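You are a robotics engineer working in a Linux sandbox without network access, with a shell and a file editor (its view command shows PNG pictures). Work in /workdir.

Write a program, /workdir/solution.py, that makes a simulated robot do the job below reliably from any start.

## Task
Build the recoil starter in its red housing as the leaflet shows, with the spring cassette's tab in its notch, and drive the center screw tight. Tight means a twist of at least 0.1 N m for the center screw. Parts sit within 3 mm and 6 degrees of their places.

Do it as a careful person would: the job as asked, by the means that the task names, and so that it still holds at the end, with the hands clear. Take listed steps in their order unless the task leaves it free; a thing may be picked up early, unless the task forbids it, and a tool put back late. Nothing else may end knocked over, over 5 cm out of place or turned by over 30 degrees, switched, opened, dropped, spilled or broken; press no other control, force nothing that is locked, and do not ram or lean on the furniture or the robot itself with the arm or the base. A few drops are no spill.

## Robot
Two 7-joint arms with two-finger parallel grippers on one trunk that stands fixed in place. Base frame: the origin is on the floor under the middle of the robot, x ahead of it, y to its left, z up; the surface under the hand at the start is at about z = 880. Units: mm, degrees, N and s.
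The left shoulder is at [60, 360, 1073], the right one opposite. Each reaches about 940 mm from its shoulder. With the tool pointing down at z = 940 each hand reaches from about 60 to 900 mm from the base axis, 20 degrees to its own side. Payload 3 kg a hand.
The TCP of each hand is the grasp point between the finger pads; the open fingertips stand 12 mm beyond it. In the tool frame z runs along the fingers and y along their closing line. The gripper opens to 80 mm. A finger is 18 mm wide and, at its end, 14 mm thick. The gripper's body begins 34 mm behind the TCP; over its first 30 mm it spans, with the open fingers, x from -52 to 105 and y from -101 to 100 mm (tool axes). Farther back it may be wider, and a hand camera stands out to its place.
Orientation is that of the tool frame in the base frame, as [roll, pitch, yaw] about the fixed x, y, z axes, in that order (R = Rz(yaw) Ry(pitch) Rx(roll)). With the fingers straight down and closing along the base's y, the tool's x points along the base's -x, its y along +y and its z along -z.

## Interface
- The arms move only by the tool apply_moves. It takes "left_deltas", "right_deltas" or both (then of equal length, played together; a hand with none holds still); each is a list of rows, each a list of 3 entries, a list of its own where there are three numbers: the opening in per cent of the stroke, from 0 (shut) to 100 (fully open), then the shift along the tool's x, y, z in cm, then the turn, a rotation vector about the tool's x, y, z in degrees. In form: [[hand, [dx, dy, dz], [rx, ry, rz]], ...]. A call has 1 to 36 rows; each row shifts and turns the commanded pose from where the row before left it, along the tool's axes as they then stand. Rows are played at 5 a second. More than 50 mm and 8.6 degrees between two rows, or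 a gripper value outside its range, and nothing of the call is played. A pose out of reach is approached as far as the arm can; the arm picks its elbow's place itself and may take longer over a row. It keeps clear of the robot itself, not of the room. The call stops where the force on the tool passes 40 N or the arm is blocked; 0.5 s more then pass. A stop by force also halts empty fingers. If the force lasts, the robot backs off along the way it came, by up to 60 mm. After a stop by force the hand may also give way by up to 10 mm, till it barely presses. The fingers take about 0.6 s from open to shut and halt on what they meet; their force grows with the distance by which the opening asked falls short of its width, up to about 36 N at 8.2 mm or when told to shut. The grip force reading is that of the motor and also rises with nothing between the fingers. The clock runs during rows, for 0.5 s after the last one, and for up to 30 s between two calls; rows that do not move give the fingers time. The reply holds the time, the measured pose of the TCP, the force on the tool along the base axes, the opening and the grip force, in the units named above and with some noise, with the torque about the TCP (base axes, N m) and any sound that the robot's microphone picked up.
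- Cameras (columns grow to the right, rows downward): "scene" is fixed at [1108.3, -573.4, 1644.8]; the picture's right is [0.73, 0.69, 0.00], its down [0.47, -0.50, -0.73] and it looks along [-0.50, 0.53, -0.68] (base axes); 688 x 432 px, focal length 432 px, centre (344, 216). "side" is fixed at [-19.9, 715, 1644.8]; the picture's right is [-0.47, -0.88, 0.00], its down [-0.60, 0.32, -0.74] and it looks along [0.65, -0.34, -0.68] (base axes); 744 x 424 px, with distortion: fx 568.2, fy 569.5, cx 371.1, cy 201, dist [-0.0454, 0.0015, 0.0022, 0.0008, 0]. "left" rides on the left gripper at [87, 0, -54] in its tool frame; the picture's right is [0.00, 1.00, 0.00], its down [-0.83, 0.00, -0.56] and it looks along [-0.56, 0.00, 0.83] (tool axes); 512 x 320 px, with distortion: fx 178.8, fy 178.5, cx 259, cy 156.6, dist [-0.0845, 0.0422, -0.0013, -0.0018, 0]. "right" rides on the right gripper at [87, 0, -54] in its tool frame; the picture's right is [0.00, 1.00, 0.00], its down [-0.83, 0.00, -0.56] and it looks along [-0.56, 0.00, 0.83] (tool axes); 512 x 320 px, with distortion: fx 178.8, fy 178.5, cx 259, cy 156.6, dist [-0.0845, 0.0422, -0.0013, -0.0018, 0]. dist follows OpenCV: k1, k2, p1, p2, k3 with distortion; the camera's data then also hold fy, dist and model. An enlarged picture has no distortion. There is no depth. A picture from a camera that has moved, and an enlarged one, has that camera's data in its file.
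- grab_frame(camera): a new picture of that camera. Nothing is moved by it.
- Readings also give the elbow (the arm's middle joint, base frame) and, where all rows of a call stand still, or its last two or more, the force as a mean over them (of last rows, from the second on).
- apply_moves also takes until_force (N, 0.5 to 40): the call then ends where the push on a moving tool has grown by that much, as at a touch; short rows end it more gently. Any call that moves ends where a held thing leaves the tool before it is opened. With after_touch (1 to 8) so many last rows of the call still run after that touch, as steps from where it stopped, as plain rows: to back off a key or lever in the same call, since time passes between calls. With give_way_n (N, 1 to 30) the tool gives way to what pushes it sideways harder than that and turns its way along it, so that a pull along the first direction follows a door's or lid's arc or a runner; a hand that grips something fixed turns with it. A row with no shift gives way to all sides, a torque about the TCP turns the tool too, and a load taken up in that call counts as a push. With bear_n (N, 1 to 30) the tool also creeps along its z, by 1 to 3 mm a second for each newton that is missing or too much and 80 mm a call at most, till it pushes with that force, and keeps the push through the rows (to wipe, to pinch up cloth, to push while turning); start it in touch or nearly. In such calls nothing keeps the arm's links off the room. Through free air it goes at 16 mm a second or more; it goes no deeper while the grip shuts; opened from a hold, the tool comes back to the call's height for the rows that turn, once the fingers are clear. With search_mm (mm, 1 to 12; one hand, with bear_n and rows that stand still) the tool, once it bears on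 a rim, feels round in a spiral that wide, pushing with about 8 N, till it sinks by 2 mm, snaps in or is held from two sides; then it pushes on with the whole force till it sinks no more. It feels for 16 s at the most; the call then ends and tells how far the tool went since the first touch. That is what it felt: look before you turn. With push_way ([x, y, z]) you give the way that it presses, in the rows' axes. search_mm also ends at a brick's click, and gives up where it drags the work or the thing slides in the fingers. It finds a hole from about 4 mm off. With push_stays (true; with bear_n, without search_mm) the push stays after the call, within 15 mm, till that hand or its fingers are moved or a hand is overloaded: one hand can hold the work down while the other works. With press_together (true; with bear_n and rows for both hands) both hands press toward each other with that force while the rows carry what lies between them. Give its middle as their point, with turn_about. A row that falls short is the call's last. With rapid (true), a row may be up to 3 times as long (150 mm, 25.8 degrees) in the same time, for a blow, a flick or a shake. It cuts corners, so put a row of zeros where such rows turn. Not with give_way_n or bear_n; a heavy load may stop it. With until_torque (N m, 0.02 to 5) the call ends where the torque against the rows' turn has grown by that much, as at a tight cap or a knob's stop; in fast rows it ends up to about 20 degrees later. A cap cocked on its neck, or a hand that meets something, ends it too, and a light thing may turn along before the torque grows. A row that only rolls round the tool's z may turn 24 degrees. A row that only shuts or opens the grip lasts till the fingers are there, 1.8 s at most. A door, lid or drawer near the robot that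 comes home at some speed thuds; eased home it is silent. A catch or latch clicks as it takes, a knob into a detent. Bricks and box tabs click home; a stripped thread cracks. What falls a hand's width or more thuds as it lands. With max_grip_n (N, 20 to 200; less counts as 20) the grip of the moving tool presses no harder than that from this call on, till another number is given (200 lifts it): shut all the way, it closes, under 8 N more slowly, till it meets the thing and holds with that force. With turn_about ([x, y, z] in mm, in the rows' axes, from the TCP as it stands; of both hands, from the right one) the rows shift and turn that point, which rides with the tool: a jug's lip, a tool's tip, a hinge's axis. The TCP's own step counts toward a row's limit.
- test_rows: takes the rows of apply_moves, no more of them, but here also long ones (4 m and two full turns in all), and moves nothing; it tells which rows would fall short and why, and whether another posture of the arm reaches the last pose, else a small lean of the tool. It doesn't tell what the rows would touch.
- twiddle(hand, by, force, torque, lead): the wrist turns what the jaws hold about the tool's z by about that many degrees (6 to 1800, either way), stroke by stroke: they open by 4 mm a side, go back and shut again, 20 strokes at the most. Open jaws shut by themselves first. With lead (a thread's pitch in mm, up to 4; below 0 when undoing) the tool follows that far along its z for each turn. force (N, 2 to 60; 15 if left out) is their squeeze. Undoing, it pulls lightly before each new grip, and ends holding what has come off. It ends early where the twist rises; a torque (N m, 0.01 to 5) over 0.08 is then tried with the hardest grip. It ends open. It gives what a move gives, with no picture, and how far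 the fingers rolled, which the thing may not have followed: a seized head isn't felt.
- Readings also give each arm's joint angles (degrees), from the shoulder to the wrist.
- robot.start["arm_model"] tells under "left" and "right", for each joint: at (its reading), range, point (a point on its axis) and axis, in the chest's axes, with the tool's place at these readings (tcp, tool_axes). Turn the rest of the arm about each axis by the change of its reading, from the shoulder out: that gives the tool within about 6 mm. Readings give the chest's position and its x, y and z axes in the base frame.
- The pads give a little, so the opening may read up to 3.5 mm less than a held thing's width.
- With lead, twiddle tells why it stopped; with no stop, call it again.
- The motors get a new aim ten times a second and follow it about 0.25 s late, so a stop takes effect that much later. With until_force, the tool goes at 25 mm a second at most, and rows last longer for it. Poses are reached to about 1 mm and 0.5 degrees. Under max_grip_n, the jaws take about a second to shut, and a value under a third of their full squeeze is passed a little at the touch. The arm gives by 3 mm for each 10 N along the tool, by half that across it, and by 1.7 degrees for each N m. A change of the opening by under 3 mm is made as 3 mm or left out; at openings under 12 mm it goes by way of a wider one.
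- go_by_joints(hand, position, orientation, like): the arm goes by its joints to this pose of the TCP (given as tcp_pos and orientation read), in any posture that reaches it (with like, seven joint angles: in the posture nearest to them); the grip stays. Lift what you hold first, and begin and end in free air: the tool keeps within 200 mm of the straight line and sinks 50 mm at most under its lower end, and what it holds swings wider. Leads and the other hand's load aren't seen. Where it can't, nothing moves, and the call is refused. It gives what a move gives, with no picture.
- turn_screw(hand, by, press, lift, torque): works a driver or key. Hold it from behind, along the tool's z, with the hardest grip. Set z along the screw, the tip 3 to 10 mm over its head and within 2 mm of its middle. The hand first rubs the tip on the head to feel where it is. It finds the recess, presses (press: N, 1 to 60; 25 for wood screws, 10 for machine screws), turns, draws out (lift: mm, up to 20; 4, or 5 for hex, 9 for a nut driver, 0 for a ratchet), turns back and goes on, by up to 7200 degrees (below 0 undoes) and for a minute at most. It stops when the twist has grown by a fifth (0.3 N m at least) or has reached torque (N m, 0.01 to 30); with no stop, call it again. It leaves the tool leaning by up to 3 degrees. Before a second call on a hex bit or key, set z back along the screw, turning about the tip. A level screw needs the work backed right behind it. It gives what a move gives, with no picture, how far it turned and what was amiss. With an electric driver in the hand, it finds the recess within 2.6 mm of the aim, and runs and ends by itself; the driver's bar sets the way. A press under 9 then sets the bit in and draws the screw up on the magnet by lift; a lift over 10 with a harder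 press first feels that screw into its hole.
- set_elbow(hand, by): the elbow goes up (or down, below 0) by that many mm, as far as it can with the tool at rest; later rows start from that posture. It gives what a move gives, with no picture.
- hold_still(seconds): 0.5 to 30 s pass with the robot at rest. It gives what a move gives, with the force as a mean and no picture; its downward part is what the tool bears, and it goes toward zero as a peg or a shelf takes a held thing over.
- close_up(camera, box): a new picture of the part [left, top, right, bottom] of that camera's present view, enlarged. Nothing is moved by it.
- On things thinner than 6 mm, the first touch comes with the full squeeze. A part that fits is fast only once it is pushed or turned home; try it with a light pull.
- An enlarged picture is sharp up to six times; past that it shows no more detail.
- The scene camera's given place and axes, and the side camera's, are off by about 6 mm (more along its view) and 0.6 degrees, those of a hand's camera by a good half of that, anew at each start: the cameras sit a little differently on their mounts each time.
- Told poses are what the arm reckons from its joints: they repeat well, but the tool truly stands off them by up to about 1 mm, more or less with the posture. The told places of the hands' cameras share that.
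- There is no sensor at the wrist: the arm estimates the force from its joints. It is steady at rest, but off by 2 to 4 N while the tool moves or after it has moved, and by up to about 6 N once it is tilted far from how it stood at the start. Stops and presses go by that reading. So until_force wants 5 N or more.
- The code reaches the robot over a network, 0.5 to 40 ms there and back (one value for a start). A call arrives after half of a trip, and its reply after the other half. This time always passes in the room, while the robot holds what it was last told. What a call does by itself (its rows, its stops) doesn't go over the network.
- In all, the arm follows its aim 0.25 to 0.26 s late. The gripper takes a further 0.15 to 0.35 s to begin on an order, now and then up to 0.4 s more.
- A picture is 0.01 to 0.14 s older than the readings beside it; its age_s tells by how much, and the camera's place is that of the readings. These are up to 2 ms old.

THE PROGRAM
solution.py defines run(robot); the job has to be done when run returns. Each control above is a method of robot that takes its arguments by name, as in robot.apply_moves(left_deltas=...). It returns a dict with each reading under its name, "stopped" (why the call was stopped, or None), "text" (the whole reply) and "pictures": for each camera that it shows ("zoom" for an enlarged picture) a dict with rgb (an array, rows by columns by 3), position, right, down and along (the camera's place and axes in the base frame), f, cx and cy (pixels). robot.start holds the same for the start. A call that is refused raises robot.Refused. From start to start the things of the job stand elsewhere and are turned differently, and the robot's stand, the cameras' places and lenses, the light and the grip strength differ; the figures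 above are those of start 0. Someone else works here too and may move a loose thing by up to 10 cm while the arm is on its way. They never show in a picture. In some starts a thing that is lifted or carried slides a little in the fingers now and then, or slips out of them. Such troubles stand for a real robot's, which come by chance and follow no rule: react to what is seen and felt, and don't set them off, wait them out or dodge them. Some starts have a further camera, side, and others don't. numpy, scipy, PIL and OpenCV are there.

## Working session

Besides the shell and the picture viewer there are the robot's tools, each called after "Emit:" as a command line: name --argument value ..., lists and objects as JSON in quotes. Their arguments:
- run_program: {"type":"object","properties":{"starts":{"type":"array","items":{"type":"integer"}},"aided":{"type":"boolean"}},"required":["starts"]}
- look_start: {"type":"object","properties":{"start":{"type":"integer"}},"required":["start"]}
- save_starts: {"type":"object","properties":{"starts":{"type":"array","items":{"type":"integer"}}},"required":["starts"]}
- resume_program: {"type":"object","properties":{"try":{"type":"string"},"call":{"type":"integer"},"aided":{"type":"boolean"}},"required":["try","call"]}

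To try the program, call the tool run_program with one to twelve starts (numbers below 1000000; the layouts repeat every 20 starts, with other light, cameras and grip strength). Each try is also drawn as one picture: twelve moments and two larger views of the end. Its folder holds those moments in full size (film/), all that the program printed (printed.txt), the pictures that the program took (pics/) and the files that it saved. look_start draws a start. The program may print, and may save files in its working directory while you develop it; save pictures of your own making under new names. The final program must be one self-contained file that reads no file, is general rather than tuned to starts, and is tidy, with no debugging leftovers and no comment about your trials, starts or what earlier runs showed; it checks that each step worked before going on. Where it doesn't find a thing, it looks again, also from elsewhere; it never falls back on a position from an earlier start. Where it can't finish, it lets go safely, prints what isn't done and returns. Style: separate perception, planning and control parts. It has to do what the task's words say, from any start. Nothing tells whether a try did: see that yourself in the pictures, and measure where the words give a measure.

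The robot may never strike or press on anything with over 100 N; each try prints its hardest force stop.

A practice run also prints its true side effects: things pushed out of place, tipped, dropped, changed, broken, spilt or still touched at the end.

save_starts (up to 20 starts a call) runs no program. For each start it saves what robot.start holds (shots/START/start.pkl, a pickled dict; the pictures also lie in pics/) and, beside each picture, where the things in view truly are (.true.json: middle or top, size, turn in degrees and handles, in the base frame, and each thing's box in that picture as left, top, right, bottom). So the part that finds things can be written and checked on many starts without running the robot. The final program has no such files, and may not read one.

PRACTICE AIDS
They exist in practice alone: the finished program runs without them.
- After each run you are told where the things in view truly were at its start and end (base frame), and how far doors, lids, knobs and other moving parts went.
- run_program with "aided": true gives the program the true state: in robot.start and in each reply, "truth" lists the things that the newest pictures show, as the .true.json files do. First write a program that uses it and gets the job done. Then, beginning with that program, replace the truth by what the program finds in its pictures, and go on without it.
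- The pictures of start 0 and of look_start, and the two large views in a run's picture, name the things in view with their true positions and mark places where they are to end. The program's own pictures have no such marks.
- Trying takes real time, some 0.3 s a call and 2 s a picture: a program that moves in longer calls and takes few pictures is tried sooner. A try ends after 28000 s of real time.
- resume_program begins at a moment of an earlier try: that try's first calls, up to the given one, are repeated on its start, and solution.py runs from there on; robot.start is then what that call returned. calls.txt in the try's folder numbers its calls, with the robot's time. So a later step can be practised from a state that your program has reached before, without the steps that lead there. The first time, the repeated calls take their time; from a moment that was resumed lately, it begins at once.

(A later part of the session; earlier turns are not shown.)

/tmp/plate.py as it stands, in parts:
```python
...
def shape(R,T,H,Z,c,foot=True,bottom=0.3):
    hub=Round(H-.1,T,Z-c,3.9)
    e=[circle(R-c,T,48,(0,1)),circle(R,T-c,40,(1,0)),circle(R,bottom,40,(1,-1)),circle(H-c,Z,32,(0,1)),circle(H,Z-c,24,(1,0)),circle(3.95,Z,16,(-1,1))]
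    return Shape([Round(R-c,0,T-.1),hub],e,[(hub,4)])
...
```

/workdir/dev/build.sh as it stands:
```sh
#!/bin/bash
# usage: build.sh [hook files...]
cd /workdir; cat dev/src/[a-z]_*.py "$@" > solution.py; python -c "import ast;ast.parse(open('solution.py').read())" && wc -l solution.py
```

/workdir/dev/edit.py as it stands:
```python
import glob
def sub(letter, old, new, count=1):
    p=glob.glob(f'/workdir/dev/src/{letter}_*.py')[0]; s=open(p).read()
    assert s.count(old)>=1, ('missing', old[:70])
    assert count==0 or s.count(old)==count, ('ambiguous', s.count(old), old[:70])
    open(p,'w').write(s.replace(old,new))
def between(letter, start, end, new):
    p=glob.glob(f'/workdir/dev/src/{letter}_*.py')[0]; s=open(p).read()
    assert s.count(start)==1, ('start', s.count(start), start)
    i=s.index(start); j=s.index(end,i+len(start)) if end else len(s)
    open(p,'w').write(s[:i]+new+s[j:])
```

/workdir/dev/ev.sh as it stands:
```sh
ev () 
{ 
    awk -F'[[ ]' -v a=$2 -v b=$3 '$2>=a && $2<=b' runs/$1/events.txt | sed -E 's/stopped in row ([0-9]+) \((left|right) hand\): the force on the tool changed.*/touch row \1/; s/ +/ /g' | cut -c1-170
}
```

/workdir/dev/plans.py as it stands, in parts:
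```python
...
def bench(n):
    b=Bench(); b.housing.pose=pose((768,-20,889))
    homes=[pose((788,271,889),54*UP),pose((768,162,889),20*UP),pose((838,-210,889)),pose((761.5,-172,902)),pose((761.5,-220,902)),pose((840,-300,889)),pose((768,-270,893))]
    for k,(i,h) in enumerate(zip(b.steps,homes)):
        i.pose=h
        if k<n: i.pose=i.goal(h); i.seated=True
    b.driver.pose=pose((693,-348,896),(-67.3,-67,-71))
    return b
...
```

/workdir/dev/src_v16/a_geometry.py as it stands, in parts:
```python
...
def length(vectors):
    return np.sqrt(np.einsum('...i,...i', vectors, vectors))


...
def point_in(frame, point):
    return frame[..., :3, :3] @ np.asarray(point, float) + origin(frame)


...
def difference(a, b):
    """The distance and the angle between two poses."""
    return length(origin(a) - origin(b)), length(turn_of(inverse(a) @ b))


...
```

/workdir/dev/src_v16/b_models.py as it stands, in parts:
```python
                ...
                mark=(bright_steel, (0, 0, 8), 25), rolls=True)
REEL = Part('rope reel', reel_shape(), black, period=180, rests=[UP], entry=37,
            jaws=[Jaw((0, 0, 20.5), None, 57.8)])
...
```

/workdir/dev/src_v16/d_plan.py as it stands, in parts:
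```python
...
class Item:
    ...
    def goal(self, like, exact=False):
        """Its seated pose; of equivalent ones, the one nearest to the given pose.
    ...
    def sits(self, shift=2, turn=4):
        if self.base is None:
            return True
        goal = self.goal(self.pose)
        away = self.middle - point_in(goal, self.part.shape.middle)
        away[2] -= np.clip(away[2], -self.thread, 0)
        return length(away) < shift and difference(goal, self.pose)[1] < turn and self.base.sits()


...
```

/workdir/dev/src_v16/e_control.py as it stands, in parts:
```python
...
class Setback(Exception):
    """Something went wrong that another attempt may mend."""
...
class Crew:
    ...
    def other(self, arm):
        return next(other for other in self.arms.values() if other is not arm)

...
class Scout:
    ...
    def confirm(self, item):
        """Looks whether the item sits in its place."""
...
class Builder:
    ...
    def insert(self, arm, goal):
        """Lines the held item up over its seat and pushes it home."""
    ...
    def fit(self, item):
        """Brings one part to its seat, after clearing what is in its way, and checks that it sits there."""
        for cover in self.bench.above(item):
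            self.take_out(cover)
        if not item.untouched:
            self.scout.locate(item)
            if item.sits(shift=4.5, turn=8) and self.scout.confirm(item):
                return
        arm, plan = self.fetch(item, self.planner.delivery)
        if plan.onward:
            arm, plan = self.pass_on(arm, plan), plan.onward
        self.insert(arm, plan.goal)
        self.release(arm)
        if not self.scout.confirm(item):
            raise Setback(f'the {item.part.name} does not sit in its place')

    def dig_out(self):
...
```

```bash
cd /workdir; . dev/ev.sh; ev 072_start185 170 250 | grep -v "guess\|align" | head -80; for r in runs/072_* runs/070_* runs/069_*; do echo -n "$(basename $r): "; grep -h "SITS pawl\|SITS rope" $r/events.txt | sed -E 's/.*SITS (pawl|rope reel) (True|False) \[.*, (-?[0-9.]+)\]/\1:\3/; s/rope reel/R/; s/pawl/p/' | tr '\n' ' ' | cut -c1-150; echo; done
```

```text
[170 244s] #29 track friction collar inspect sup 0.86 [768.6, -21.0, 926.6, -0.0, -0.1, -29.9] d [-0.6 0.4 0.2 -0. -0.2 0. ] 0.4s
[170 244s] SITS friction collar True [-0.4, -0.0, -0.1, 0.0, -0.0, -0.0]
[174 249s] #30 identify pawl examine sup 0.78 [761.9, -172.2, 902.4, 0.0, -0.0, -0.3] d [-0.1 -0.1 0.3 -0. -0. 0.1] 0.6s
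[174 249s] DELIVERY pawl ('right', 30, [10.2, -2.1, 13.5, 115.7, -137.9, -0.0], 'cost', 5.1, 'goal', [761.3, -40.0, 926.4, 0.4, -0.4, 0.4], 'twist', np.float64(-56.0)) 1.
[177 255s] #31 track pawl* close_on sup 1.00 [761.3, -171.4, 901.7, 0.3, -0.1, -0.1] d [-0.6 0.8 -0.7 0.3 -0.1 0.1] 0.2s
[180 258s] settled [ 0.1 -0.2 -0.2] [-0.1 -0.2 -0.1]
[183 264s] grip 29.2 16.4
[184 265s] TAKEN pawl right [ 11. 42. 5. 78. -4. 60. -63.] tilt 0.0
[189 269s] #32 track pawl measure_fit sup 0.93 [761.4, -39.3, 941.0, 0.5, -0.3, 1.2] d [-1.2 0.2 0.1 0.2 -0.1 0.8] 0.3s
[189 269s] #33 track rope reel refit_base sup 0.88 [767.8, -19.3, 903.9, 0.4, -0.1, 0.4] d [-1.6 1.6 0. 0.4 -0.1 -0. ] 0.3s
[192 272s] settled [-0.1 -0.1 -0. ] [ 0.1 -0.2 -0.1]
[194 276s] INSERTED pawl [-0.4 -0.3 0.1] [-0.3, -0.2, -0.4]
[203 284s] #36 track rope reel refit_base sup 0.81 [767.9, -19.4, 904.0, 0.1, -0.4, 1.3] d [ 0.1 -0.1 0.1 0.1 -0.4 0.9] 0.7s
[203 284s] #37 track pawl* inspect sup 1.00 [759.7, -38.4, 926.4, 0.5, -0.4, -1.3] d [ 0.3 0.4 -0.2 0.7 0. -1.1] 0.5s
[203 284s] SITS rope reel True [0.4, 0.4, 0.2, 0.2, -0.3, 1.3]
[203 284s] SITS pawl True [-0.3, 0.1, -0.2, 0.4, 0.0, -2.7]
[207 291s] #38 identify pawl examine sup 0.79 [762.1, -220.1, 902.2, 0.0, 0.0, -0.2] d [ 0.3 -0.1 -0.1 -0. 0. 0.1] 0.6s
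[207 291s] DELIVERY pawl ('right', 30, [10.2, -2.1, 13.5, 137.9, 115.7, 0.0], 'cost', 5.9, 'goal', [775.5, -0.3, 926.8, 0.6, 0.2, -178.7], 'twist', np.float64(-54.0)) 0.5
[210 296s] #39 track pawl* close_on sup 0.97 [761.3, -222.0, 901.3, -0.2, 0.0, -0.3] d [-0.8 -1.9 -1. -0.2 0. -0. ] 0.2s
[211 298s] settled [-0.2 -0.1 0.2] [ 0.1 -0.2 -0. ]
[214 303s] grip 29.2 16.7
[215 304s] TAKEN pawl right [ 30. 42. -25. 81. 19. 60. 101.] tilt 0.0
[221 316s] #40 track pawl measure_fit sup 0.96 [774.0, -0.7, 942.0, 1.5, 1.3, -179.3] d [-1.7 -0.5 0.6 0.8 -0.3 -0.4] 0.3s
[221 316s] #41 track rope reel refit_base sup 0.85 [767.8, -19.4, 904.1, 0.3, -0.3, 0.9] d [-0.1 0. 0.1 0.3 -0.3 -0.5] 0.3s
[223 318s] settled [0.2 0. 0.1] [-0.2 -0.1 -0.2]
[225 322s] INSERTED pawl [-0.1 -0.4 -0.3] [1.0, 0.1, 2.0]
[234 330s] #44 track rope reel refit_base sup 0.81 [767.4, -19.7, 904.1, -0.0, -0.3, 0.9] d [-0.4 -0.3 0. -0. -0.3 0. ] 0.7s
[234 330s] #45 track pawl* inspect sup 0.99 [776.5, -1.5, 926.6, -0.4, -0.3, 177.5] d [ 1.3 -0.4 -0. 0.4 -0.1 -2.7] 0.5s
[234 330s] SITS rope reel True [0.4, 0.4, 0.2, 0.0, -0.3, 0.9]
[234 330s] SITS pawl True [-1.3, 0.9, -0.3, -0.2, -0.1, -3.4]
[238 337s] #46 identify friction plate examine sup 0.76 [839.9, -300.2, 889.3, -0.0, -0.0, 0.0] d [ 0.1 0. -0.3 0. 0. -0. ] 0.8s
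[238 337s] DELIVERY friction plate ('right', 25.8, [0.0, 0.0, 17.0, 0.0, 180.0, 0.0], 'cost', 2.7, 'goal', [767.0, -20.0, 936.9, -0.1, -0.1, 0.0], 'twist', np.float64(26.
[241 345s] #47 track friction plate close_on sup 0.86 [840.1, -300.3, 888.9, -0.1, -0.0, -0.0] d [ 0.3 -0.1 -0.5 -0.1 0. -0. ] 0.2s
[247 351s] settled [0.8 0. 0. ] [ 0. 0.2 -0. ]
[250 356s] grip 25.7 16.5
072_start185: R:0.3 R:1.3 p:-2.7 R:0.9 p:-3.4 p:-5.9 R:0.9 p:-3.5 R:0.9 p:-6.0 p:-5.7 R:-4.5 p:3.7 R:-3.1 R:-3.1 p:1.7 R:-3.1 p:2.4 p:4.3 R:-4.0 p:2.8 

072_start186: R:0.3 R:0.3 p:0.2 R:0.0 p:-1.3 

072_start187: R:-0.1 R:-1.2 p:0.9 R:-0.6 p:-0.5 R:-0.6 p:-1.0 R:-0.6 p:-0.7 

072_start188: R:-0.2 R:-0.4 p:0.5 R:-0.6 p:-0.3 

072_start189: R:-0.6 R:-0.4 R:-0.3 R:0.2 p:-1.3 R:-1.9 p:2.3 

072_start93: R:0.3 R:1.1 p:-2.1 R:0.4 p:-0.1 

072_start94: R:-0.0 R:0.2 p:-0.3 R:-1.8 p:1.5 

072_start95: R:-0.5 R:-0.1 p:-0.8 R:-0.8 p:0.8 

072_start96: R:0.2 R:0.2 R:0.2 R:-0.1 p:0.1 R:-0.3 p:-1.7 

072_start97: R:-0.2 R:1.5 p:-2.7 R:0.1 p:-0.5 

072_start98: R:-0.6 R:-0.5 p:-103.6 R:-0.6 p:90.3 R:-0.4 p:-0.6 R:-0.7 R:-0.9 p:-0.1 R:-1.4 p:0.4 R:-1.4 p:0.3 R:-1.4 p:0.6 

072_start99: R:0.4 R:0.5 R:0.3 p:-0.1 R:-0.4 p:-0.5 

070_start166: R:-0.4 R:-0.3 p:0.1 R:-0.5 p:-0.3 

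070_start174: R:0.4 R:0.7 p:-0.4 R:1.0 p:-1.1 

070_start175: R:-0.1 R:-0.3 p:-0.1 R:-0.6 p:-0.2 

070_start176: R:-0.1 R:-0.4 p:0.4 R:-0.6 p:-0.2 

070_start177: R:0.4 R:0.1 p:0.8 R:-0.2 p:-0.7 

070_start178: R:-0.2 R:0.2 p:-0.9 R:0.2 p:0.2 R:0.6 p:-0.6 R:0.6 p:-0.2 

070_start179: R:0.0 R:-0.2 p:1.0 R:-0.5 p:0.4 

070_start180: R:-0.3 R:-0.4 p:0.5 R:-0.6 p:-0.3 R:-0.6 p:1.7 R:-0.6 p:-0.2 

070_start181: R:21.0 R:19.1 R:0.4 R:0.4 R:29.4 R:20.4 R:0.3 p:116.5 R:0.4 p:116.7 R:0.5 p:1.0 R:-0.5 R:0.4 p:1.0 R:-0.1 p:-0.9 

070_start182: R:0.1 R:-0.3 p:-1.9 R:-0.4 p:0.2 

070_start183: R:-0.1 R:-0.7 p:1.5 R:-1.6 p:1.1 

070_start184: R:-0.8 R:0.0 p:-1.4 R:-0.4 p:0.6 

069_start156: R:-0.5 R:-0.6 p:0.4 R:-0.4 p:-0.1 

069_start163: R:-0.4 R:-0.3 R:0.9 p:-2.0 R:0.1 p:0.2 

069_start164: R:-0.2 R:0.0 p:-1.2 R:-0.2 p:0.1 

069_start165: R:0.1 R:0.7 p:-1.2 R:0.4 p:-1.2 

069_start166: R:-0.9 R:-0.8 p:-111.0 R:-0.8 p:-120.1 R:-0.8 p:-123.9 R:-0.7 p:-126.4 R:-0.8 p:-121.3 R:-0.8 p:-124.1 R:-0.8 p:-125.4 R:-0.8 p:126.8 R:-0.8 p:-127.2 

069_start167: R:0.1 R:0.9 p:-1.3 R:0.4 p:-1.5 

069_start168: R:0.0 R:0.1 R:-0.2 p:-0.1 R:-1.4 p:0.3 R:-1.4 p:1.6 R:-1.4 p:0.4 

069_start169: R:-0.1 R:0.1 p:123.0 R:0.1 p:119.1 R:0.3 p:-2.0 R:0.0 R:0.2 p:-1.7 R:0.0 p:-0.2 

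069_start170: R:0.3 R:-0.4 p:-0.2 R:-0.6 p:-0.3 

069_start171: R:-0.3 R:0.4 p:-1.6 R:-0.2 p:0.1 

069_start172: R:-0.6 R:-1.0 p:0.3 R:-1.0 p:0.5 

069_start173: R:0.0 R:-0.1 p:-0.1 R:-0.2 p:-0.6 
```

```bash
cd /workdir; cat > /tmp/ed.py <<'EOF'
import sys; sys.path.insert(0,'/workdir/dev')
from edit import *
sub('e', '''        """Brings one part to its seat, after clearing what is in its way, and checks that it sits there."""''',
 '''        """Clears the way, brings one part to its seat, and checks that it sits there and that its twin still does."""''')
sub('e', '''        if not self.scout.confirm(item):
            raise Setback(f'the {item.part.name} does not sit in its place')
''', '''        twins = [other for other in self.bench.steps if other.seated and other.part is item.part]
        if not all(map(self.scout.confirm, [item, *twins])):
            raise Setback(f'the {item.part.name} does not sit in its place')
''')
sub('d', '''        goal = self.goal(self.pose)
        away = self.middle - point_in(goal, self.part.shape.middle)
        away[2] -= np.clip(away[2], -self.thread, 0)
        return length(away) < shift and difference(goal, self.pose)[1] < turn and self.base.sits()
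''', '''        away = self.middle - point_in(self.goal(self.pose), self.part.shape.middle)
        away[2] -= np.clip(away[2], -self.thread, 0)
        askew = max(difference(self.goal(self.pose, exact), self.pose)[1] for exact in (False, True))
        return length(away) < shift and askew < turn and self.base.sits()
''')
EOF
python /tmp/ed.py; awk 'length>120' dev/src/*; dev/build.sh dev/hooks.py
```

```text
2614 solution.py
```

Emit:
run_program --starts '[190,191,192,193,194,195,196,197,198,199,200,201]'

```text
start 190: the program ran to its end; ended at 831 s after 507 calls; force stops 0; side effects: none; picture: runs/073_start190/film.png
truly, at the start (base frame, mm): spring cassette middle [785.0, 268.0, 894.0], turned -35.0 degrees; rope reel middle [768.0, 162.0, 902.0], turned -70.0 degrees; starter pawl middle [772.0, -172.0, 902.0], turned -90.0 degrees; starter pawl middle [772.0, -220.0, 902.0], turned -90.0 degrees; friction collar middle [838.0, -210.0, 894.0], turned -90.0 degrees; friction plate middle [840.0, -300.0, 894.0], turned -90.0 degrees; cross screwdriver middle [694.0, -248.0, 904.0], turned -90.0 degrees; starter housing middle [777.0, -1.0, 915.0], turned -90.0 degrees; maple block middle [770.0, -590.0, 915.0], turned 100.0 degrees; starter job board middle [768.0, -20.0, 903.0], turned -90.0 degrees
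truly, at the end (base frame, mm): spring cassette middle [763.0, -20.0, 899.0], turned -91.0 degrees; rope reel middle [768.0, -21.0, 917.0], turned -91.0 degrees; starter pawl middle [766.0, -2.0, 927.0], turned 90.0 degrees; starter pawl middle [770.0, -40.0, 927.0], turned -92.0 degrees; friction collar middle [768.0, -21.0, 932.0], turned -113.0 degrees; friction plate middle [768.0, -21.0, 943.0], turned -82.0 degrees; cross screwdriver middle [694.0, -248.0, 904.0], turned -90.0 degrees; starter leaflet middle [673.0, 630.0, 1013.0], turned -63.0 degrees; maple block middle [770.0, -590.0, 915.0], turned 100.0 degrees; starter job board middle [768.0, -20.0, 903.0], turned -90.0 degrees; starter housing middle [777.0, -1.0, 915.0], turned -90.0 degrees
truly, parts that move: measuring drawer slides from 0 (shut) to 352 (open) mm: 0 at the start, 0 to 0 on the way, 0 at the end; spanners drawer slides from 0 (shut) to 352 (open) mm: 0 at the start, 0 to 0 on the way, 0 at the end; tire inflator pressure dial turns from 0 (shut) to 120 (open) degrees: 0 at the start, 0 to 0 on the way, 0 at the end; tire inflator start button slides from 0 (shut) to 4 (open) mm: -0 at the start, -0 to -0 on the way, -0 at the end; locks drawer slides from 0 (shut) to 352 (open) mm: 0 at the start, 0 to 0 on the way, 0 at the end
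[166 235s] Trying again: the friction collar does not sit in its place.
[506 827s] The starter is built and its screw is tight.

start 191: the program ran to its end; ended at 736 s after 438 calls; force stops 0; side effects: none; picture: runs/073_start191/film.png
truly, at the start (base frame, mm): spring cassette middle [785.0, 268.0, 894.0], turned -35.0 degrees; rope reel middle [768.0, 162.0, 902.0], turned -70.0 degrees; starter pawl middle [772.0, -172.0, 902.0], turned -90.0 degrees; starter pawl middle [772.0, -220.0, 902.0], turned -90.0 degrees; friction collar middle [838.0, -210.0, 894.0], turned -90.0 degrees; friction plate middle [840.0, -300.0, 894.0], turned -90.0 degrees; center screw middle [768.0, -270.0, 902.0], turned -90.0 degrees; cross screwdriver middle [694.0, -248.0, 904.0], turned -90.0 degrees; starter housing middle [777.0, -1.0, 915.0], turned -90.0 degrees; maple block middle [770.0, -590.0, 915.0], turned 100.0 degrees; starter job board middle [768.0, -20.0, 903.0], turned -90.0 degrees
truly, at the end (base frame, mm): spring cassette middle [764.0, -20.0, 899.0], turned -90.0 degrees; rope reel middle [768.0, -20.0, 917.0], turned -91.0 degrees; starter pawl middle [766.0, -2.0, 927.0], turned 91.0 degrees; starter pawl middle [770.0, -39.0, 927.0], turned -91.0 degrees; friction collar middle [768.0, -20.0, 932.0], turned 0.0 degrees; friction plate middle [769.0, -20.0, 943.0], turned -91.0 degrees; center screw middle [769.0, -20.0, 943.0], turned -140.0 degrees; cross screwdriver middle [696.0, -248.0, 904.0], turned -90.0 degrees; starter leaflet middle [707.0, 621.0, 1013.0], turned -73.0 degrees; maple block middle [770.0, -590.0, 915.0], turned 100.0 degrees; starter job board middle [768.0, -20.0, 903.0], turned -90.0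 degrees; starter housing middle [778.0, -1.0, 915.0], turned -90.0 degrees
truly, parts that move: measuring drawer slides from 0 (shut) to 352 (open) mm: 0 at the start, 0 to 0 on the way, 0 at the end; tire inflator pressure dial turns from 0 (shut) to 120 (open) degrees: 0 at the start, 0 to 0 on the way, 0 at the end; tire inflator start button slides from 0 (shut) to 4 (open) mm: -0 at the start, -0 to -0 on the way, -0 at the end; locks drawer slides from 0 (shut) to 352 (open) mm: 0 at the start, 0 to 0 on the way, 0 at the end
[437 732s] The starter is built and its screw is tight.

start 192: the program ran to its end; ended at 749 s after 455 calls; force stops 0; side effects: none; picture: runs/073_start192/film.png
truly, at the start (base frame, mm): spring cassette middle [785.0, 268.0, 894.0], turned -35.0 degrees; rope reel middle [768.0, 162.0, 902.0], turned -70.0 degrees; starter pawl middle [772.0, -172.0, 902.0], turned -90.0 degrees; starter pawl middle [772.0, -220.0, 902.0], turned -90.0 degrees; friction collar middle [838.0, -210.0, 894.0], turned -90.0 degrees; friction plate middle [840.0, -300.0, 894.0], turned -90.0 degrees; center screw middle [768.0, -270.0, 902.0], turned -90.0 degrees; cross screwdriver middle [694.0, -248.0, 904.0], turned -90.0 degrees; starter housing middle [777.0, -1.0, 915.0], turned -90.0 degrees; starter job board middle [768.0, -20.0, 903.0], turned -90.0 degrees; maple block middle [770.0, -590.0, 915.0], turned 100.0 degrees
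truly, at the end (base frame, mm): spring cassette middle [764.0, -20.0, 899.0], turned -90.0 degrees; rope reel middle [768.0, -20.0, 917.0], turned -92.0 degrees; starter pawl middle [770.0, -40.0, 927.0], turned -93.0 degrees; starter pawl middle [766.0, -2.0, 927.0], turned 90.0 degrees; friction collar middle [768.0, -20.0, 932.0], turned -120.0 degrees; friction plate middle [768.0, -20.0, 943.0], turned -92.0 degrees; center screw middle [768.0, -20.0, 943.0], turned -146.0 degrees; cross screwdriver middle [694.0, -247.0, 904.0], turned -90.0 degrees; starter leaflet middle [698.0, 594.0, 1013.0], turned -66.0 degrees; maple block middle [770.0, -590.0, 915.0], turned 100.0 degrees; starter job board middle [768.0, -20.0, 903.0], turned -90.0 degrees; starter housing middle [777.0, -1.0, 915.0], turned -90.0 degrees
truly, parts that move: measuring drawer slides from 0 (shut) to 352 (open) mm: 0 at the start, 0 to 0 on the way, 0 at the end; spanners drawer slides from 0 (shut) to 352 (open) mm: 0 at the start, 0 to 0 on the way, 0 at the end; tire inflator pressure dial turns from 0 (shut) to 120 (open) degrees: 0 at the start, 0 to 0 on the way, 0 at the end; tire inflator start button slides from 0 (shut) to 4 (open) mm: -0 at the start, -0 to -0 on the way, -0 at the end; locks drawer slides from 0 (shut) to 352 (open) mm: 0 at the start, 0 to 0 on the way, 0 at the end
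[454 744s] The starter is built and its screw is tight.

start 193: the program ran to its end; ended at 866 s after 542 calls; force stops 0; side effects: none; picture: runs/073_start193/film.png
truly, at the start (base frame, mm): spring cassette middle [785.0, 268.0, 894.0], turned -35.0 degrees; rope reel middle [768.0, 162.0, 902.0], turned -70.0 degrees; starter pawl middle [772.0, -172.0, 902.0], turned -90.0 degrees; starter pawl middle [772.0, -220.0, 902.0], turned -90.0 degrees; friction collar middle [838.0, -210.0, 894.0], turned -90.0 degrees; friction plate middle [840.0, -300.0, 894.0], turned -90.0 degrees; center screw middle [768.0, -270.0, 902.0], turned -90.0 degrees; cross screwdriver middle [694.0, -248.0, 904.0], turned -90.0 degrees; starter housing middle [777.0, -1.0, 915.0], turned -90.0 degrees; starter job board middle [768.0, -20.0, 903.0], turned -90.0 degrees; tire inflator pressure dial middle [922.0, 5.0, 940.0], turned to 0.0 degrees (shut 0.0, open 120.0); tire inflator start button middle [929.0, -50.0, 928.0], slid to -0.0 (shut 0.0, open 4.0); maple block middle [770.0, -590.0, 915.0], turned 100.0 degrees; tire inflator air chuck middle [990.0, -130.0, 1022.0], turned -90.0 degrees; tire inflator hose middle [991.0, -254.0, 942.0]; ball pressurizer cap middle [1100.0, 220.0, 1107.0], turned 90.0 degrees
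truly, at the end (base frame, mm): spring cassette middle [763.0, -20.0, 899.0], turned -91.0 degrees; rope reel middle [768.0, -20.0, 917.0], turned -91.0 degrees; starter pawl middle [766.0, -1.0, 927.0], turned 90.0 degrees; starter pawl middle [769.0, -39.0, 927.0], turned -93.0 degrees; friction collar middle [768.0, -20.0, 932.0], turned -120.0 degrees; friction plate middle [768.0, -19.0, 943.0], turned -92.0 degrees; cross screwdriver middle [691.0, -247.0, 904.0], turned -90.0 degrees; starter leaflet middle [688.0, 592.0, 1013.0], turned -67.0 degrees; maple block middle [770.0, -590.0, 915.0], turned 100.0 degrees; starter job board middle [768.0, -20.0, 903.0], turned -90.0 degrees; starter housing middle [777.0, -1.0, 915.0], turned -90.0 degrees
truly, parts that move: tire inflator pressure dial turns from 0 (shut) to 120 (open) degrees: 0 at the start, 0 to 0 on the way, 0 at the end; tire inflator start button slides from 0 (shut) to 4 (open) mm: -0 at the start, -0 to -0 on the way, -0 at the end; measuring drawer slides from 0 (shut) to 352 (open) mm: 0 at the start, 0 to 0 on the way, 0 at the end; spanners drawer slides from 0 (shut) to 352 (open) mm: 0 at the start, 0 to 0 on the way, 0 at the end; locks drawer slides from 0 (shut) to 352 (open) mm: 0 at the start, 0 to 0 on the way, 0 at the end
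[292 399s] Trying again: the friction plate slipped out of the fingers.
[541 862s] The starter is built and its screw is tight.

start 194: the program ran to its end; ended at 787 s after 468 calls; force stops 0; side effects: none; picture: runs/073_start194/film.png
truly, at the start (base frame, mm): spring cassette middle [785.0, 268.0, 894.0], turned -35.0 degrees; rope reel middle [768.0, 162.0, 902.0], turned -70.0 degrees; starter pawl middle [772.0, -172.0, 902.0], turned -90.0 degrees; starter pawl middle [772.0, -220.0, 902.0], turned -90.0 degrees; friction collar middle [838.0, -210.0, 894.0], turned -90.0 degrees; friction plate middle [840.0, -300.0, 894.0], turned -90.0 degrees; center screw middle [768.0, -270.0, 902.0], turned -90.0 degrees; cross screwdriver middle [694.0, -248.0, 904.0], turned -90.0 degrees; starter housing middle [777.0, -1.0, 915.0], turned -90.0 degrees; starter job board middle [768.0, -20.0, 903.0], turned -90.0 degrees
truly, at the end (base frame, mm): spring cassette middle [764.0, -20.0, 899.0], turned -91.0 degrees; rope reel middle [768.0, -20.0, 917.0], turned -92.0 degrees; starter pawl middle [767.0, -1.0, 927.0], turned 90.0 degrees; starter pawl middle [770.0, -39.0, 927.0], turned -92.0 degrees; friction collar middle [768.0, -20.0, 932.0], turned -1.0 degrees; friction plate middle [768.0, -20.0, 943.0], turned -89.0 degrees; center screw middle [768.0, -20.0, 943.0], turned -166.0 degrees; cross screwdriver middle [695.0, -248.0, 904.0], turned -90.0 degrees; starter leaflet middle [680.0, 594.0, 1013.0], turned -77.0 degrees; maple block middle [770.0, -590.0, 915.0], turned 100.0 degrees; starter job board middle [768.0, -20.0, 903.0], turned -90.0 degrees; starter housing middle [777.0, -1.0, 915.0], turned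 -90.0 degrees
truly, parts that move: measuring drawer slides from 0 (shut) to 352 (open) mm: 0 at the start, 0 to 0 on the way, 0 at the end; spanners drawer slides from 0 (shut) to 352 (open) mm: 0 at the start, 0 to 0 on the way, 0 at the end; tire inflator pressure dial turns from 0 (shut) to 120 (open) degrees: 0 at the start, 0 to 0 on the way, 0 at the end; tire inflator start button slides from 0 (shut) to 4 (open) mm: -0 at the start, -0 to -0 on the way, -0 at the end; locks drawer slides from 0 (shut) to 352 (open) mm: 0 at the start, 0 to 0 on the way, 0 at the end
[467 783s] The starter is built and its screw is tight.

start 195: the program ran to its end; ended at 1012 s after 615 calls; force stops 0; side effects: none; picture: runs/073_start195/film.png
truly, at the start (base frame, mm): spring cassette middle [785.0, 268.0, 894.0], turned -35.0 degrees; rope reel middle [768.0, 162.0, 902.0], turned -70.0 degrees; starter pawl middle [772.0, -172.0, 902.0], turned -90.0 degrees; starter pawl middle [772.0, -220.0, 902.0], turned -90.0 degrees; friction collar middle [838.0, -210.0, 894.0], turned -90.0 degrees; friction plate middle [840.0, -300.0, 894.0], turned -90.0 degrees; center screw middle [768.0, -270.0, 902.0], turned -90.0 degrees; cross screwdriver middle [694.0, -248.0, 904.0], turned -90.0 degrees; starter housing middle [777.0, -1.0, 915.0], turned -90.0 degrees; starter job board middle [768.0, -20.0, 903.0], turned -90.0 degrees; tire inflator air chuck middle [990.0, -130.0, 1022.0], turned -90.0 degrees
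truly, at the end (base frame, mm): spring cassette middle [764.0, -20.0, 899.0], turned -91.0 degrees; rope reel middle [768.0, -20.0, 917.0], turned -91.0 degrees; starter pawl middle [770.0, -39.0, 927.0], turned -91.0 degrees; starter pawl middle [766.0, -1.0, 927.0], turned 90.0 degrees; friction collar middle [768.0, -20.0, 932.0], turned 0.0 degrees; friction plate middle [768.0, -20.0, 943.0], turned -92.0 degrees; cross screwdriver middle [696.0, -248.0, 904.0], turned -90.0 degrees; starter leaflet middle [696.0, 600.0, 1013.0], turned -67.0 degrees; maple block middle [770.0, -590.0, 915.0], turned 100.0 degrees; starter job board middle [768.0, -20.0, 903.0], turned -90.0 degrees; starter housing middle [777.0, -1.0, 915.0], turned -90.0 degrees
truly, parts that move: measuring drawer slides from 0 (shut) to 352 (open) mm: 0 at the start, 0 to 0 on the way, 0 at the end; spanners drawer slides from 0 (shut) to 352 (open) mm: 0 at the start, 0 to 0 on the way, 0 at the end; tire inflator pressure dial turns from 0 (shut) to 120 (open) degrees: 0 at the start, 0 to 0 on the way, 0 at the end; tire inflator start button slides from 0 (shut) to 4 (open) mm: -0 at the start, -0 to -0 on the way, -0 at the end; locks drawer slides from 0 (shut) to 352 (open) mm: 0 at the start, 0 to 0 on the way, 0 at the end
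[124 189s] Trying again: the rope reel slipped out of the fingers.
[274 380s] Trying again: the pawl slipped out of the fingers.
[614 1008s] The starter is built and its screw is tight.

start 196: the program ran to its end; ended at 779 s after 475 calls; force stops 0; side effects: none; picture: runs/073_start196/film.png
truly, at the start (base frame, mm): spring cassette middle [785.0, 268.0, 894.0], turned -35.0 degrees; rope reel middle [768.0, 162.0, 902.0], turned -70.0 degrees; starter pawl middle [772.0, -172.0, 902.0], turned -90.0 degrees; starter pawl middle [772.0, -220.0, 902.0], turned -90.0 degrees; friction collar middle [838.0, -210.0, 894.0], turned -90.0 degrees; friction plate middle [840.0, -300.0, 894.0], turned -90.0 degrees; cross screwdriver middle [694.0, -248.0, 904.0], turned -90.0 degrees; maple block middle [770.0, -590.0, 915.0], turned 100.0 degrees
truly, at the end (base frame, mm): spring cassette middle [764.0, -19.0, 899.0], turned -91.0 degrees; rope reel middle [768.0, -20.0, 917.0], turned -90.0 degrees; starter pawl middle [770.0, -39.0, 927.0], turned -91.0 degrees; starter pawl middle [766.0, -1.0, 927.0], turned 90.0 degrees; friction collar middle [768.0, -20.0, 932.0], turned -98.0 degrees; friction plate middle [768.0, -20.0, 943.0], turned -93.0 degrees; cross screwdriver middle [693.0, -247.0, 904.0], turned -91.0 degrees; starter leaflet middle [662.0, 635.0, 1013.0], turned -70.0 degrees; maple block middle [770.0, -590.0, 915.0], turned 100.0 degrees; starter job board middle [768.0, -20.0, 903.0], turned -90.0 degrees; starter housing middle [777.0, -1.0, 915.0], turned -90.0 degrees
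truly, parts that move: measuring drawer slides from 0 (shut) to 352 (open) mm: 0 at the start, 0 to 0 on the way, 0 at the end; spanners drawer slides from 0 (shut) to 352 (open) mm: 0 at the start, 0 to 0 on the way, 0 at the end; tire inflator pressure dial turns from 0 (shut) to 120 (open) degrees: 0 at the start, 0 to 0 on the way, 0 at the end; tire inflator start button slides from 0 (shut) to 4 (open) mm: -0 at the start, -0 to -0 on the way, -0 at the end; locks drawer slides from 0 (shut) to 352 (open) mm: 0 at the start, 0 to 0 on the way, 0 at the end
[163 227s] Trying again: the friction collar is no longer where it was.
[474 775s] The starter is built and its screw is tight.

start 197: the program ran to its end; ended at 799 s after 468 calls; force stops 0; side effects: none; picture: runs/073_start197/film.png
truly, at the start (base frame, mm): spring cassette middle [785.0, 268.0, 894.0], turned -35.0 degrees; rope reel middle [768.0, 162.0, 902.0], turned -70.0 degrees; starter pawl middle [772.0, -172.0, 902.0], turned -90.0 degrees; starter pawl middle [772.0, -220.0, 902.0], turned -90.0 degrees; friction collar middle [838.0, -210.0, 894.0], turned -90.0 degrees; friction plate middle [840.0, -300.0, 894.0], turned -90.0 degrees; center screw middle [768.0, -270.0, 902.0], turned -90.0 degrees; cross screwdriver middle [694.0, -248.0, 904.0], turned -90.0 degrees; starter housing middle [777.0, -1.0, 915.0], turned -90.0 degrees; starter job board middle [768.0, -20.0, 903.0], turned -90.0 degrees; tire inflator pressure dial middle [922.0, 5.0, 940.0], turned to 0.0 degrees (shut 0.0, open 120.0); starter leaflet middle [662.0, 607.0, 1013.0], turned -55.0 degrees; ball pressurizer cap middle [1100.0, 220.0, 1107.0], turned 90.0 degrees
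truly, at the end (base frame, mm): spring cassette middle [764.0, -20.0, 899.0], turned -91.0 degrees; rope reel middle [768.0, -20.0, 917.0], turned -91.0 degrees; starter pawl middle [767.0, -1.0, 927.0], turned 89.0 degrees; starter pawl middle [770.0, -39.0, 927.0], turned -91.0 degrees; friction collar middle [768.0, -20.0, 932.0], turned -121.0 degrees; friction plate middle [768.0, -20.0, 943.0], turned -90.0 degrees; center screw middle [768.0, -20.0, 943.0], turned -163.0 degrees; cross screwdriver middle [694.0, -247.0, 904.0], turned -90.0 degrees; starter leaflet middle [662.0, 607.0, 1013.0], turned -55.0 degrees; maple block middle [770.0, -590.0, 915.0], turned 100.0 degrees; starter job board middle [768.0, -20.0, 903.0], turned -90.0 degrees; starter housing middle [777.0, -1.0, 915.0], turned -90.0 degrees
truly, parts that move: tire inflator pressure dial turns from 0 (shut) to 120 (open) degrees: 0 at the start, 0 to 0 on the way, 0 at the end; tire inflator start button slides from 0 (shut) to 4 (open) mm: -0 at the start, -0 to -0 on the way, -0 at the end
[467 795s] The starter is built and its screw is tight.

start 198: the program ran to its end; ended at 827 s after 497 calls; force stops 0; side effects: none; picture: runs/073_start198/film.png
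truly, at the start (base frame, mm): spring cassette middle [785.0, 268.0, 894.0], turned -35.0 degrees; rope reel middle [768.0, 162.0, 902.0], turned -70.0 degrees; starter pawl middle [772.0, -172.0, 902.0], turned -90.0 degrees; starter pawl middle [772.0, -220.0, 902.0], turned -90.0 degrees; friction collar middle [838.0, -210.0, 894.0], turned -90.0 degrees; friction plate middle [840.0, -300.0, 894.0], turned -90.0 degrees; cross screwdriver middle [694.0, -248.0, 904.0], turned -90.0 degrees; starter housing middle [777.0, -1.0, 915.0], turned -90.0 degrees
truly, at the end (base frame, mm): spring cassette middle [764.0, -21.0, 899.0], turned -90.0 degrees; rope reel middle [769.0, -20.0, 917.0], turned -91.0 degrees; starter pawl middle [770.0, -39.0, 927.0], turned -91.0 degrees; starter pawl middle [766.0, -1.0, 927.0], turned 89.0 degrees; friction collar middle [768.0, -20.0, 932.0], turned -1.0 degrees; friction plate middle [768.0, -20.0, 943.0], turned 179.0 degrees; cross screwdriver middle [696.0, -249.0, 904.0], turned -90.0 degrees; starter leaflet middle [672.0, 592.0, 1013.0], turned -56.0 degrees; maple block middle [770.0, -590.0, 915.0], turned 100.0 degrees; starter job board middle [768.0, -20.0, 903.0], turned -90.0 degrees; starter housing middle [777.0, -1.0, 915.0], turned -90.0 degrees
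truly, parts that move: measuring drawer slides from 0 (shut) to 352 (open) mm: 0 at the start, 0 to 0 on the way, 0 at the end; spanners drawer slides from 0 (shut) to 352 (open) mm: 0 at the start, 0 to 0 on the way, 0 at the end; tire inflator pressure dial turns from 0 (shut) to 120 (open) degrees: 0 at the start, 0 to 0 on the way, 0 at the end; tire inflator start button slides from 0 (shut) to 4 (open) mm: -0 at the start, -0 to -0 on the way, -0 at the end; locks drawer slides from 0 (shut) to 352 (open) mm: 0 at the start, 0 to 0 on the way, 0 at the end
[274 379s] Trying again: the friction plate slipped out of the fingers.
[496 822s] The starter is built and its screw is tight.

start 199: the program ran to its end; ended at 763 s after 452 calls; force stops 0; side effects: none; picture: runs/073_start199/film.png
truly, at the start (base frame, mm): spring cassette middle [785.0, 268.0, 894.0], turned -35.0 degrees; rope reel middle [768.0, 162.0, 902.0], turned -70.0 degrees; starter pawl middle [772.0, -172.0, 902.0], turned -90.0 degrees; starter pawl middle [772.0, -220.0, 902.0], turned -90.0 degrees; friction collar middle [838.0, -210.0, 894.0], turned -90.0 degrees; friction plate middle [840.0, -300.0, 894.0], turned -90.0 degrees; cross screwdriver middle [694.0, -248.0, 904.0], turned -90.0 degrees; starter housing middle [777.0, -1.0, 915.0], turned -90.0 degrees; starter job board middle [768.0, -20.0, 903.0], turned -90.0 degrees
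truly, at the end (base frame, mm): spring cassette middle [763.0, -20.0, 899.0], turned -90.0 degrees; rope reel middle [768.0, -20.0, 917.0], turned -92.0 degrees; starter pawl middle [770.0, -38.0, 927.0], turned -92.0 degrees; starter pawl middle [766.0, -1.0, 927.0], turned 89.0 degrees; friction collar middle [768.0, -20.0, 932.0], turned -121.0 degrees; friction plate middle [768.0, -20.0, 943.0], turned -93.0 degrees; cross screwdriver middle [694.0, -247.0, 904.0], turned -91.0 degrees; starter leaflet middle [713.0, 638.0, 1013.0], turned -66.0 degrees; maple block middle [770.0, -590.0, 915.0], turned 100.0 degrees; starter job board middle [768.0, -20.0, 903.0], turned -90.0 degrees; starter housing middle [777.0, -1.0, 915.0], turned -91.0 degrees
truly, parts that move: measuring drawer slides from 0 (shut) to 352 (open) mm: 0 at the start, 0 to 0 on the way, 0 at the end; spanners drawer slides from 0 (shut) to 352 (open) mm: 0 at the start, 0 to 0 on the way, 0 at the end; tire inflator pressure dial turns from 0 (shut) to 120 (open) degrees: 0 at the start, 0 to 0 on the way, 0 at the end; tire inflator start button slides from 0 (shut) to 4 (open) mm: -0 at the start, -0 to -0 on the way, -0 at the end; locks drawer slides from 0 (shut) to 352 (open) mm: 0 at the start, 0 to 0 on the way, 0 at the end; bronze bushing slides from 0 (shut) to 17 (open) mm: 0 at the start, 0 to 0 on the way, 0 at the end
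[451 759s] The starter is built and its screw is tight.

start 200: the program ran to its end; ended at 828 s after 504 calls; force stops 0; side effects: none; picture: runs/073_start200/film.png
truly, at the start (base frame, mm): spring cassette middle [785.0, 268.0, 894.0], turned -35.0 degrees; rope reel middle [768.0, 162.0, 902.0], turned -70.0 degrees; starter pawl middle [772.0, -172.0, 902.0], turned -90.0 degrees; starter pawl middle [772.0, -220.0, 902.0], turned -90.0 degrees; friction collar middle [838.0, -210.0, 894.0], turned -90.0 degrees; friction plate middle [840.0, -300.0, 894.0], turned -90.0 degrees; cross screwdriver middle [694.0, -248.0, 904.0], turned -90.0 degrees; starter job board middle [768.0, -20.0, 903.0], turned -90.0 degrees; starter housing middle [777.0, -1.0, 915.0], turned -90.0 degrees; maple block middle [770.0, -590.0, 915.0], turned 100.0 degrees
truly, at the end (base frame, mm): spring cassette middle [763.0, -20.0, 899.0], turned -91.0 degrees; rope reel middle [768.0, -20.0, 917.0], turned -91.0 degrees; starter pawl middle [766.0, -2.0, 927.0], turned 90.0 degrees; starter pawl middle [769.0, -39.0, 927.0], turned -91.0 degrees; friction collar middle [768.0, -20.0, 932.0], turned -121.0 degrees; friction plate middle [768.0, -20.0, 943.0], turned -87.0 degrees; cross screwdriver middle [694.0, -246.0, 904.0], turned -90.0 degrees; starter leaflet middle [651.0, 642.0, 1013.0], turned -66.0 degrees; maple block middle [770.0, -590.0, 915.0], turned 100.0 degrees; starter job board middle [768.0, -20.0, 903.0], turned -90.0 degrees; starter housing middle [777.0, -1.0, 915.0], turned -91.0 degrees
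truly, parts that move: measuring drawer slides from 0 (shut) to 352 (open) mm: 0 at the start, 0 to 0 on the way, 0 at the end; spanners drawer slides from 0 (shut) to 352 (open) mm: 0 at the start, 0 to 0 on the way, 0 at the end; tire inflator pressure dial turns from 0 (shut) to 120 (open) degrees: 0 at the start, 0 to 0 on the way, 0 at the end; tire inflator start button slides from 0 (shut) to 4 (open) mm: -0 at the start, -0 to -0 on the way, -0 at the end; locks drawer slides from 0 (shut) to 352 (open) mm: 0 at the start, 0 to 0 on the way, 0 at the end; bronze bushing slides from 0 (shut) to 17 (open) mm: 0 at the start, 0 to 0 on the way, 0 at the end
[270 382s] Trying again: the friction plate slipped out of the fingers.
[503 824s] The starter is built and its screw is tight.

start 201: the program ran to its end; ended at 768 s after 459 calls; force stops 0; side effects: none; picture: runs/073_start201/film.png
truly, at the start (base frame, mm): spring cassette middle [785.0, 268.0, 894.0], turned -35.0 degrees; rope reel middle [768.0, 162.0, 902.0], turned -70.0 degrees; starter pawl middle [772.0, -172.0, 902.0], turned -90.0 degrees; starter pawl middle [772.0, -220.0, 902.0], turned -90.0 degrees; friction collar middle [838.0, -210.0, 894.0], turned -90.0 degrees; friction plate middle [840.0, -300.0, 894.0], turned -90.0 degrees; center screw middle [768.0, -270.0, 902.0], turned -90.0 degrees; cross screwdriver middle [694.0, -248.0, 904.0], turned -90.0 degrees; starter housing middle [777.0, -1.0, 915.0], turned -90.0 degrees; starter job board middle [768.0, -20.0, 903.0], turned -90.0 degrees
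truly, at the end (base frame, mm): spring cassette middle [764.0, -20.0, 899.0], turned -90.0 degrees; rope reel middle [768.0, -19.0, 917.0], turned -91.0 degrees; starter pawl middle [767.0, -1.0, 927.0], turned 89.0 degrees; starter pawl middle [770.0, -38.0, 927.0], turned -91.0 degrees; friction collar middle [768.0, -20.0, 932.0], turned -2.0 degrees; friction plate middle [768.0, -20.0, 943.0], turned -93.0 degrees; center screw middle [768.0, -20.0, 943.0], turned -169.0 degrees; cross screwdriver middle [694.0, -244.0, 904.0], turned -90.0 degrees; starter leaflet middle [717.0, 588.0, 1013.0], turned -71.0 degrees; maple block middle [770.0, -590.0, 915.0], turned 100.0 degrees; starter job board middle [768.0, -20.0, 903.0], turned -90.0 degrees; starter housing middle [777.0, -1.0, 915.0], turned -91.0 degrees
truly, parts that move: measuring drawer slides from 0 (shut) to 352 (open) mm: 0 at the start, 0 to 0 on the way, 0 at the end; spanners drawer slides from 0 (shut) to 352 (open) mm: 0 at the start, 0 to 0 on the way, 0 at the end; tire inflator pressure dial turns from 0 (shut) to 120 (open) degrees: 0 at the start, 0 to 0 on the way, 0 at the end; tire inflator start button slides from 0 (shut) to 4 (open) mm: -0 at the start, -0 to -0 on the way, -0 at the end; locks drawer slides from 0 (shut) to 352 (open) mm: 0 at the start, 0 to 0 on the way, 0 at the end
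[458 764s] The starter is built and its screw is tight.
```

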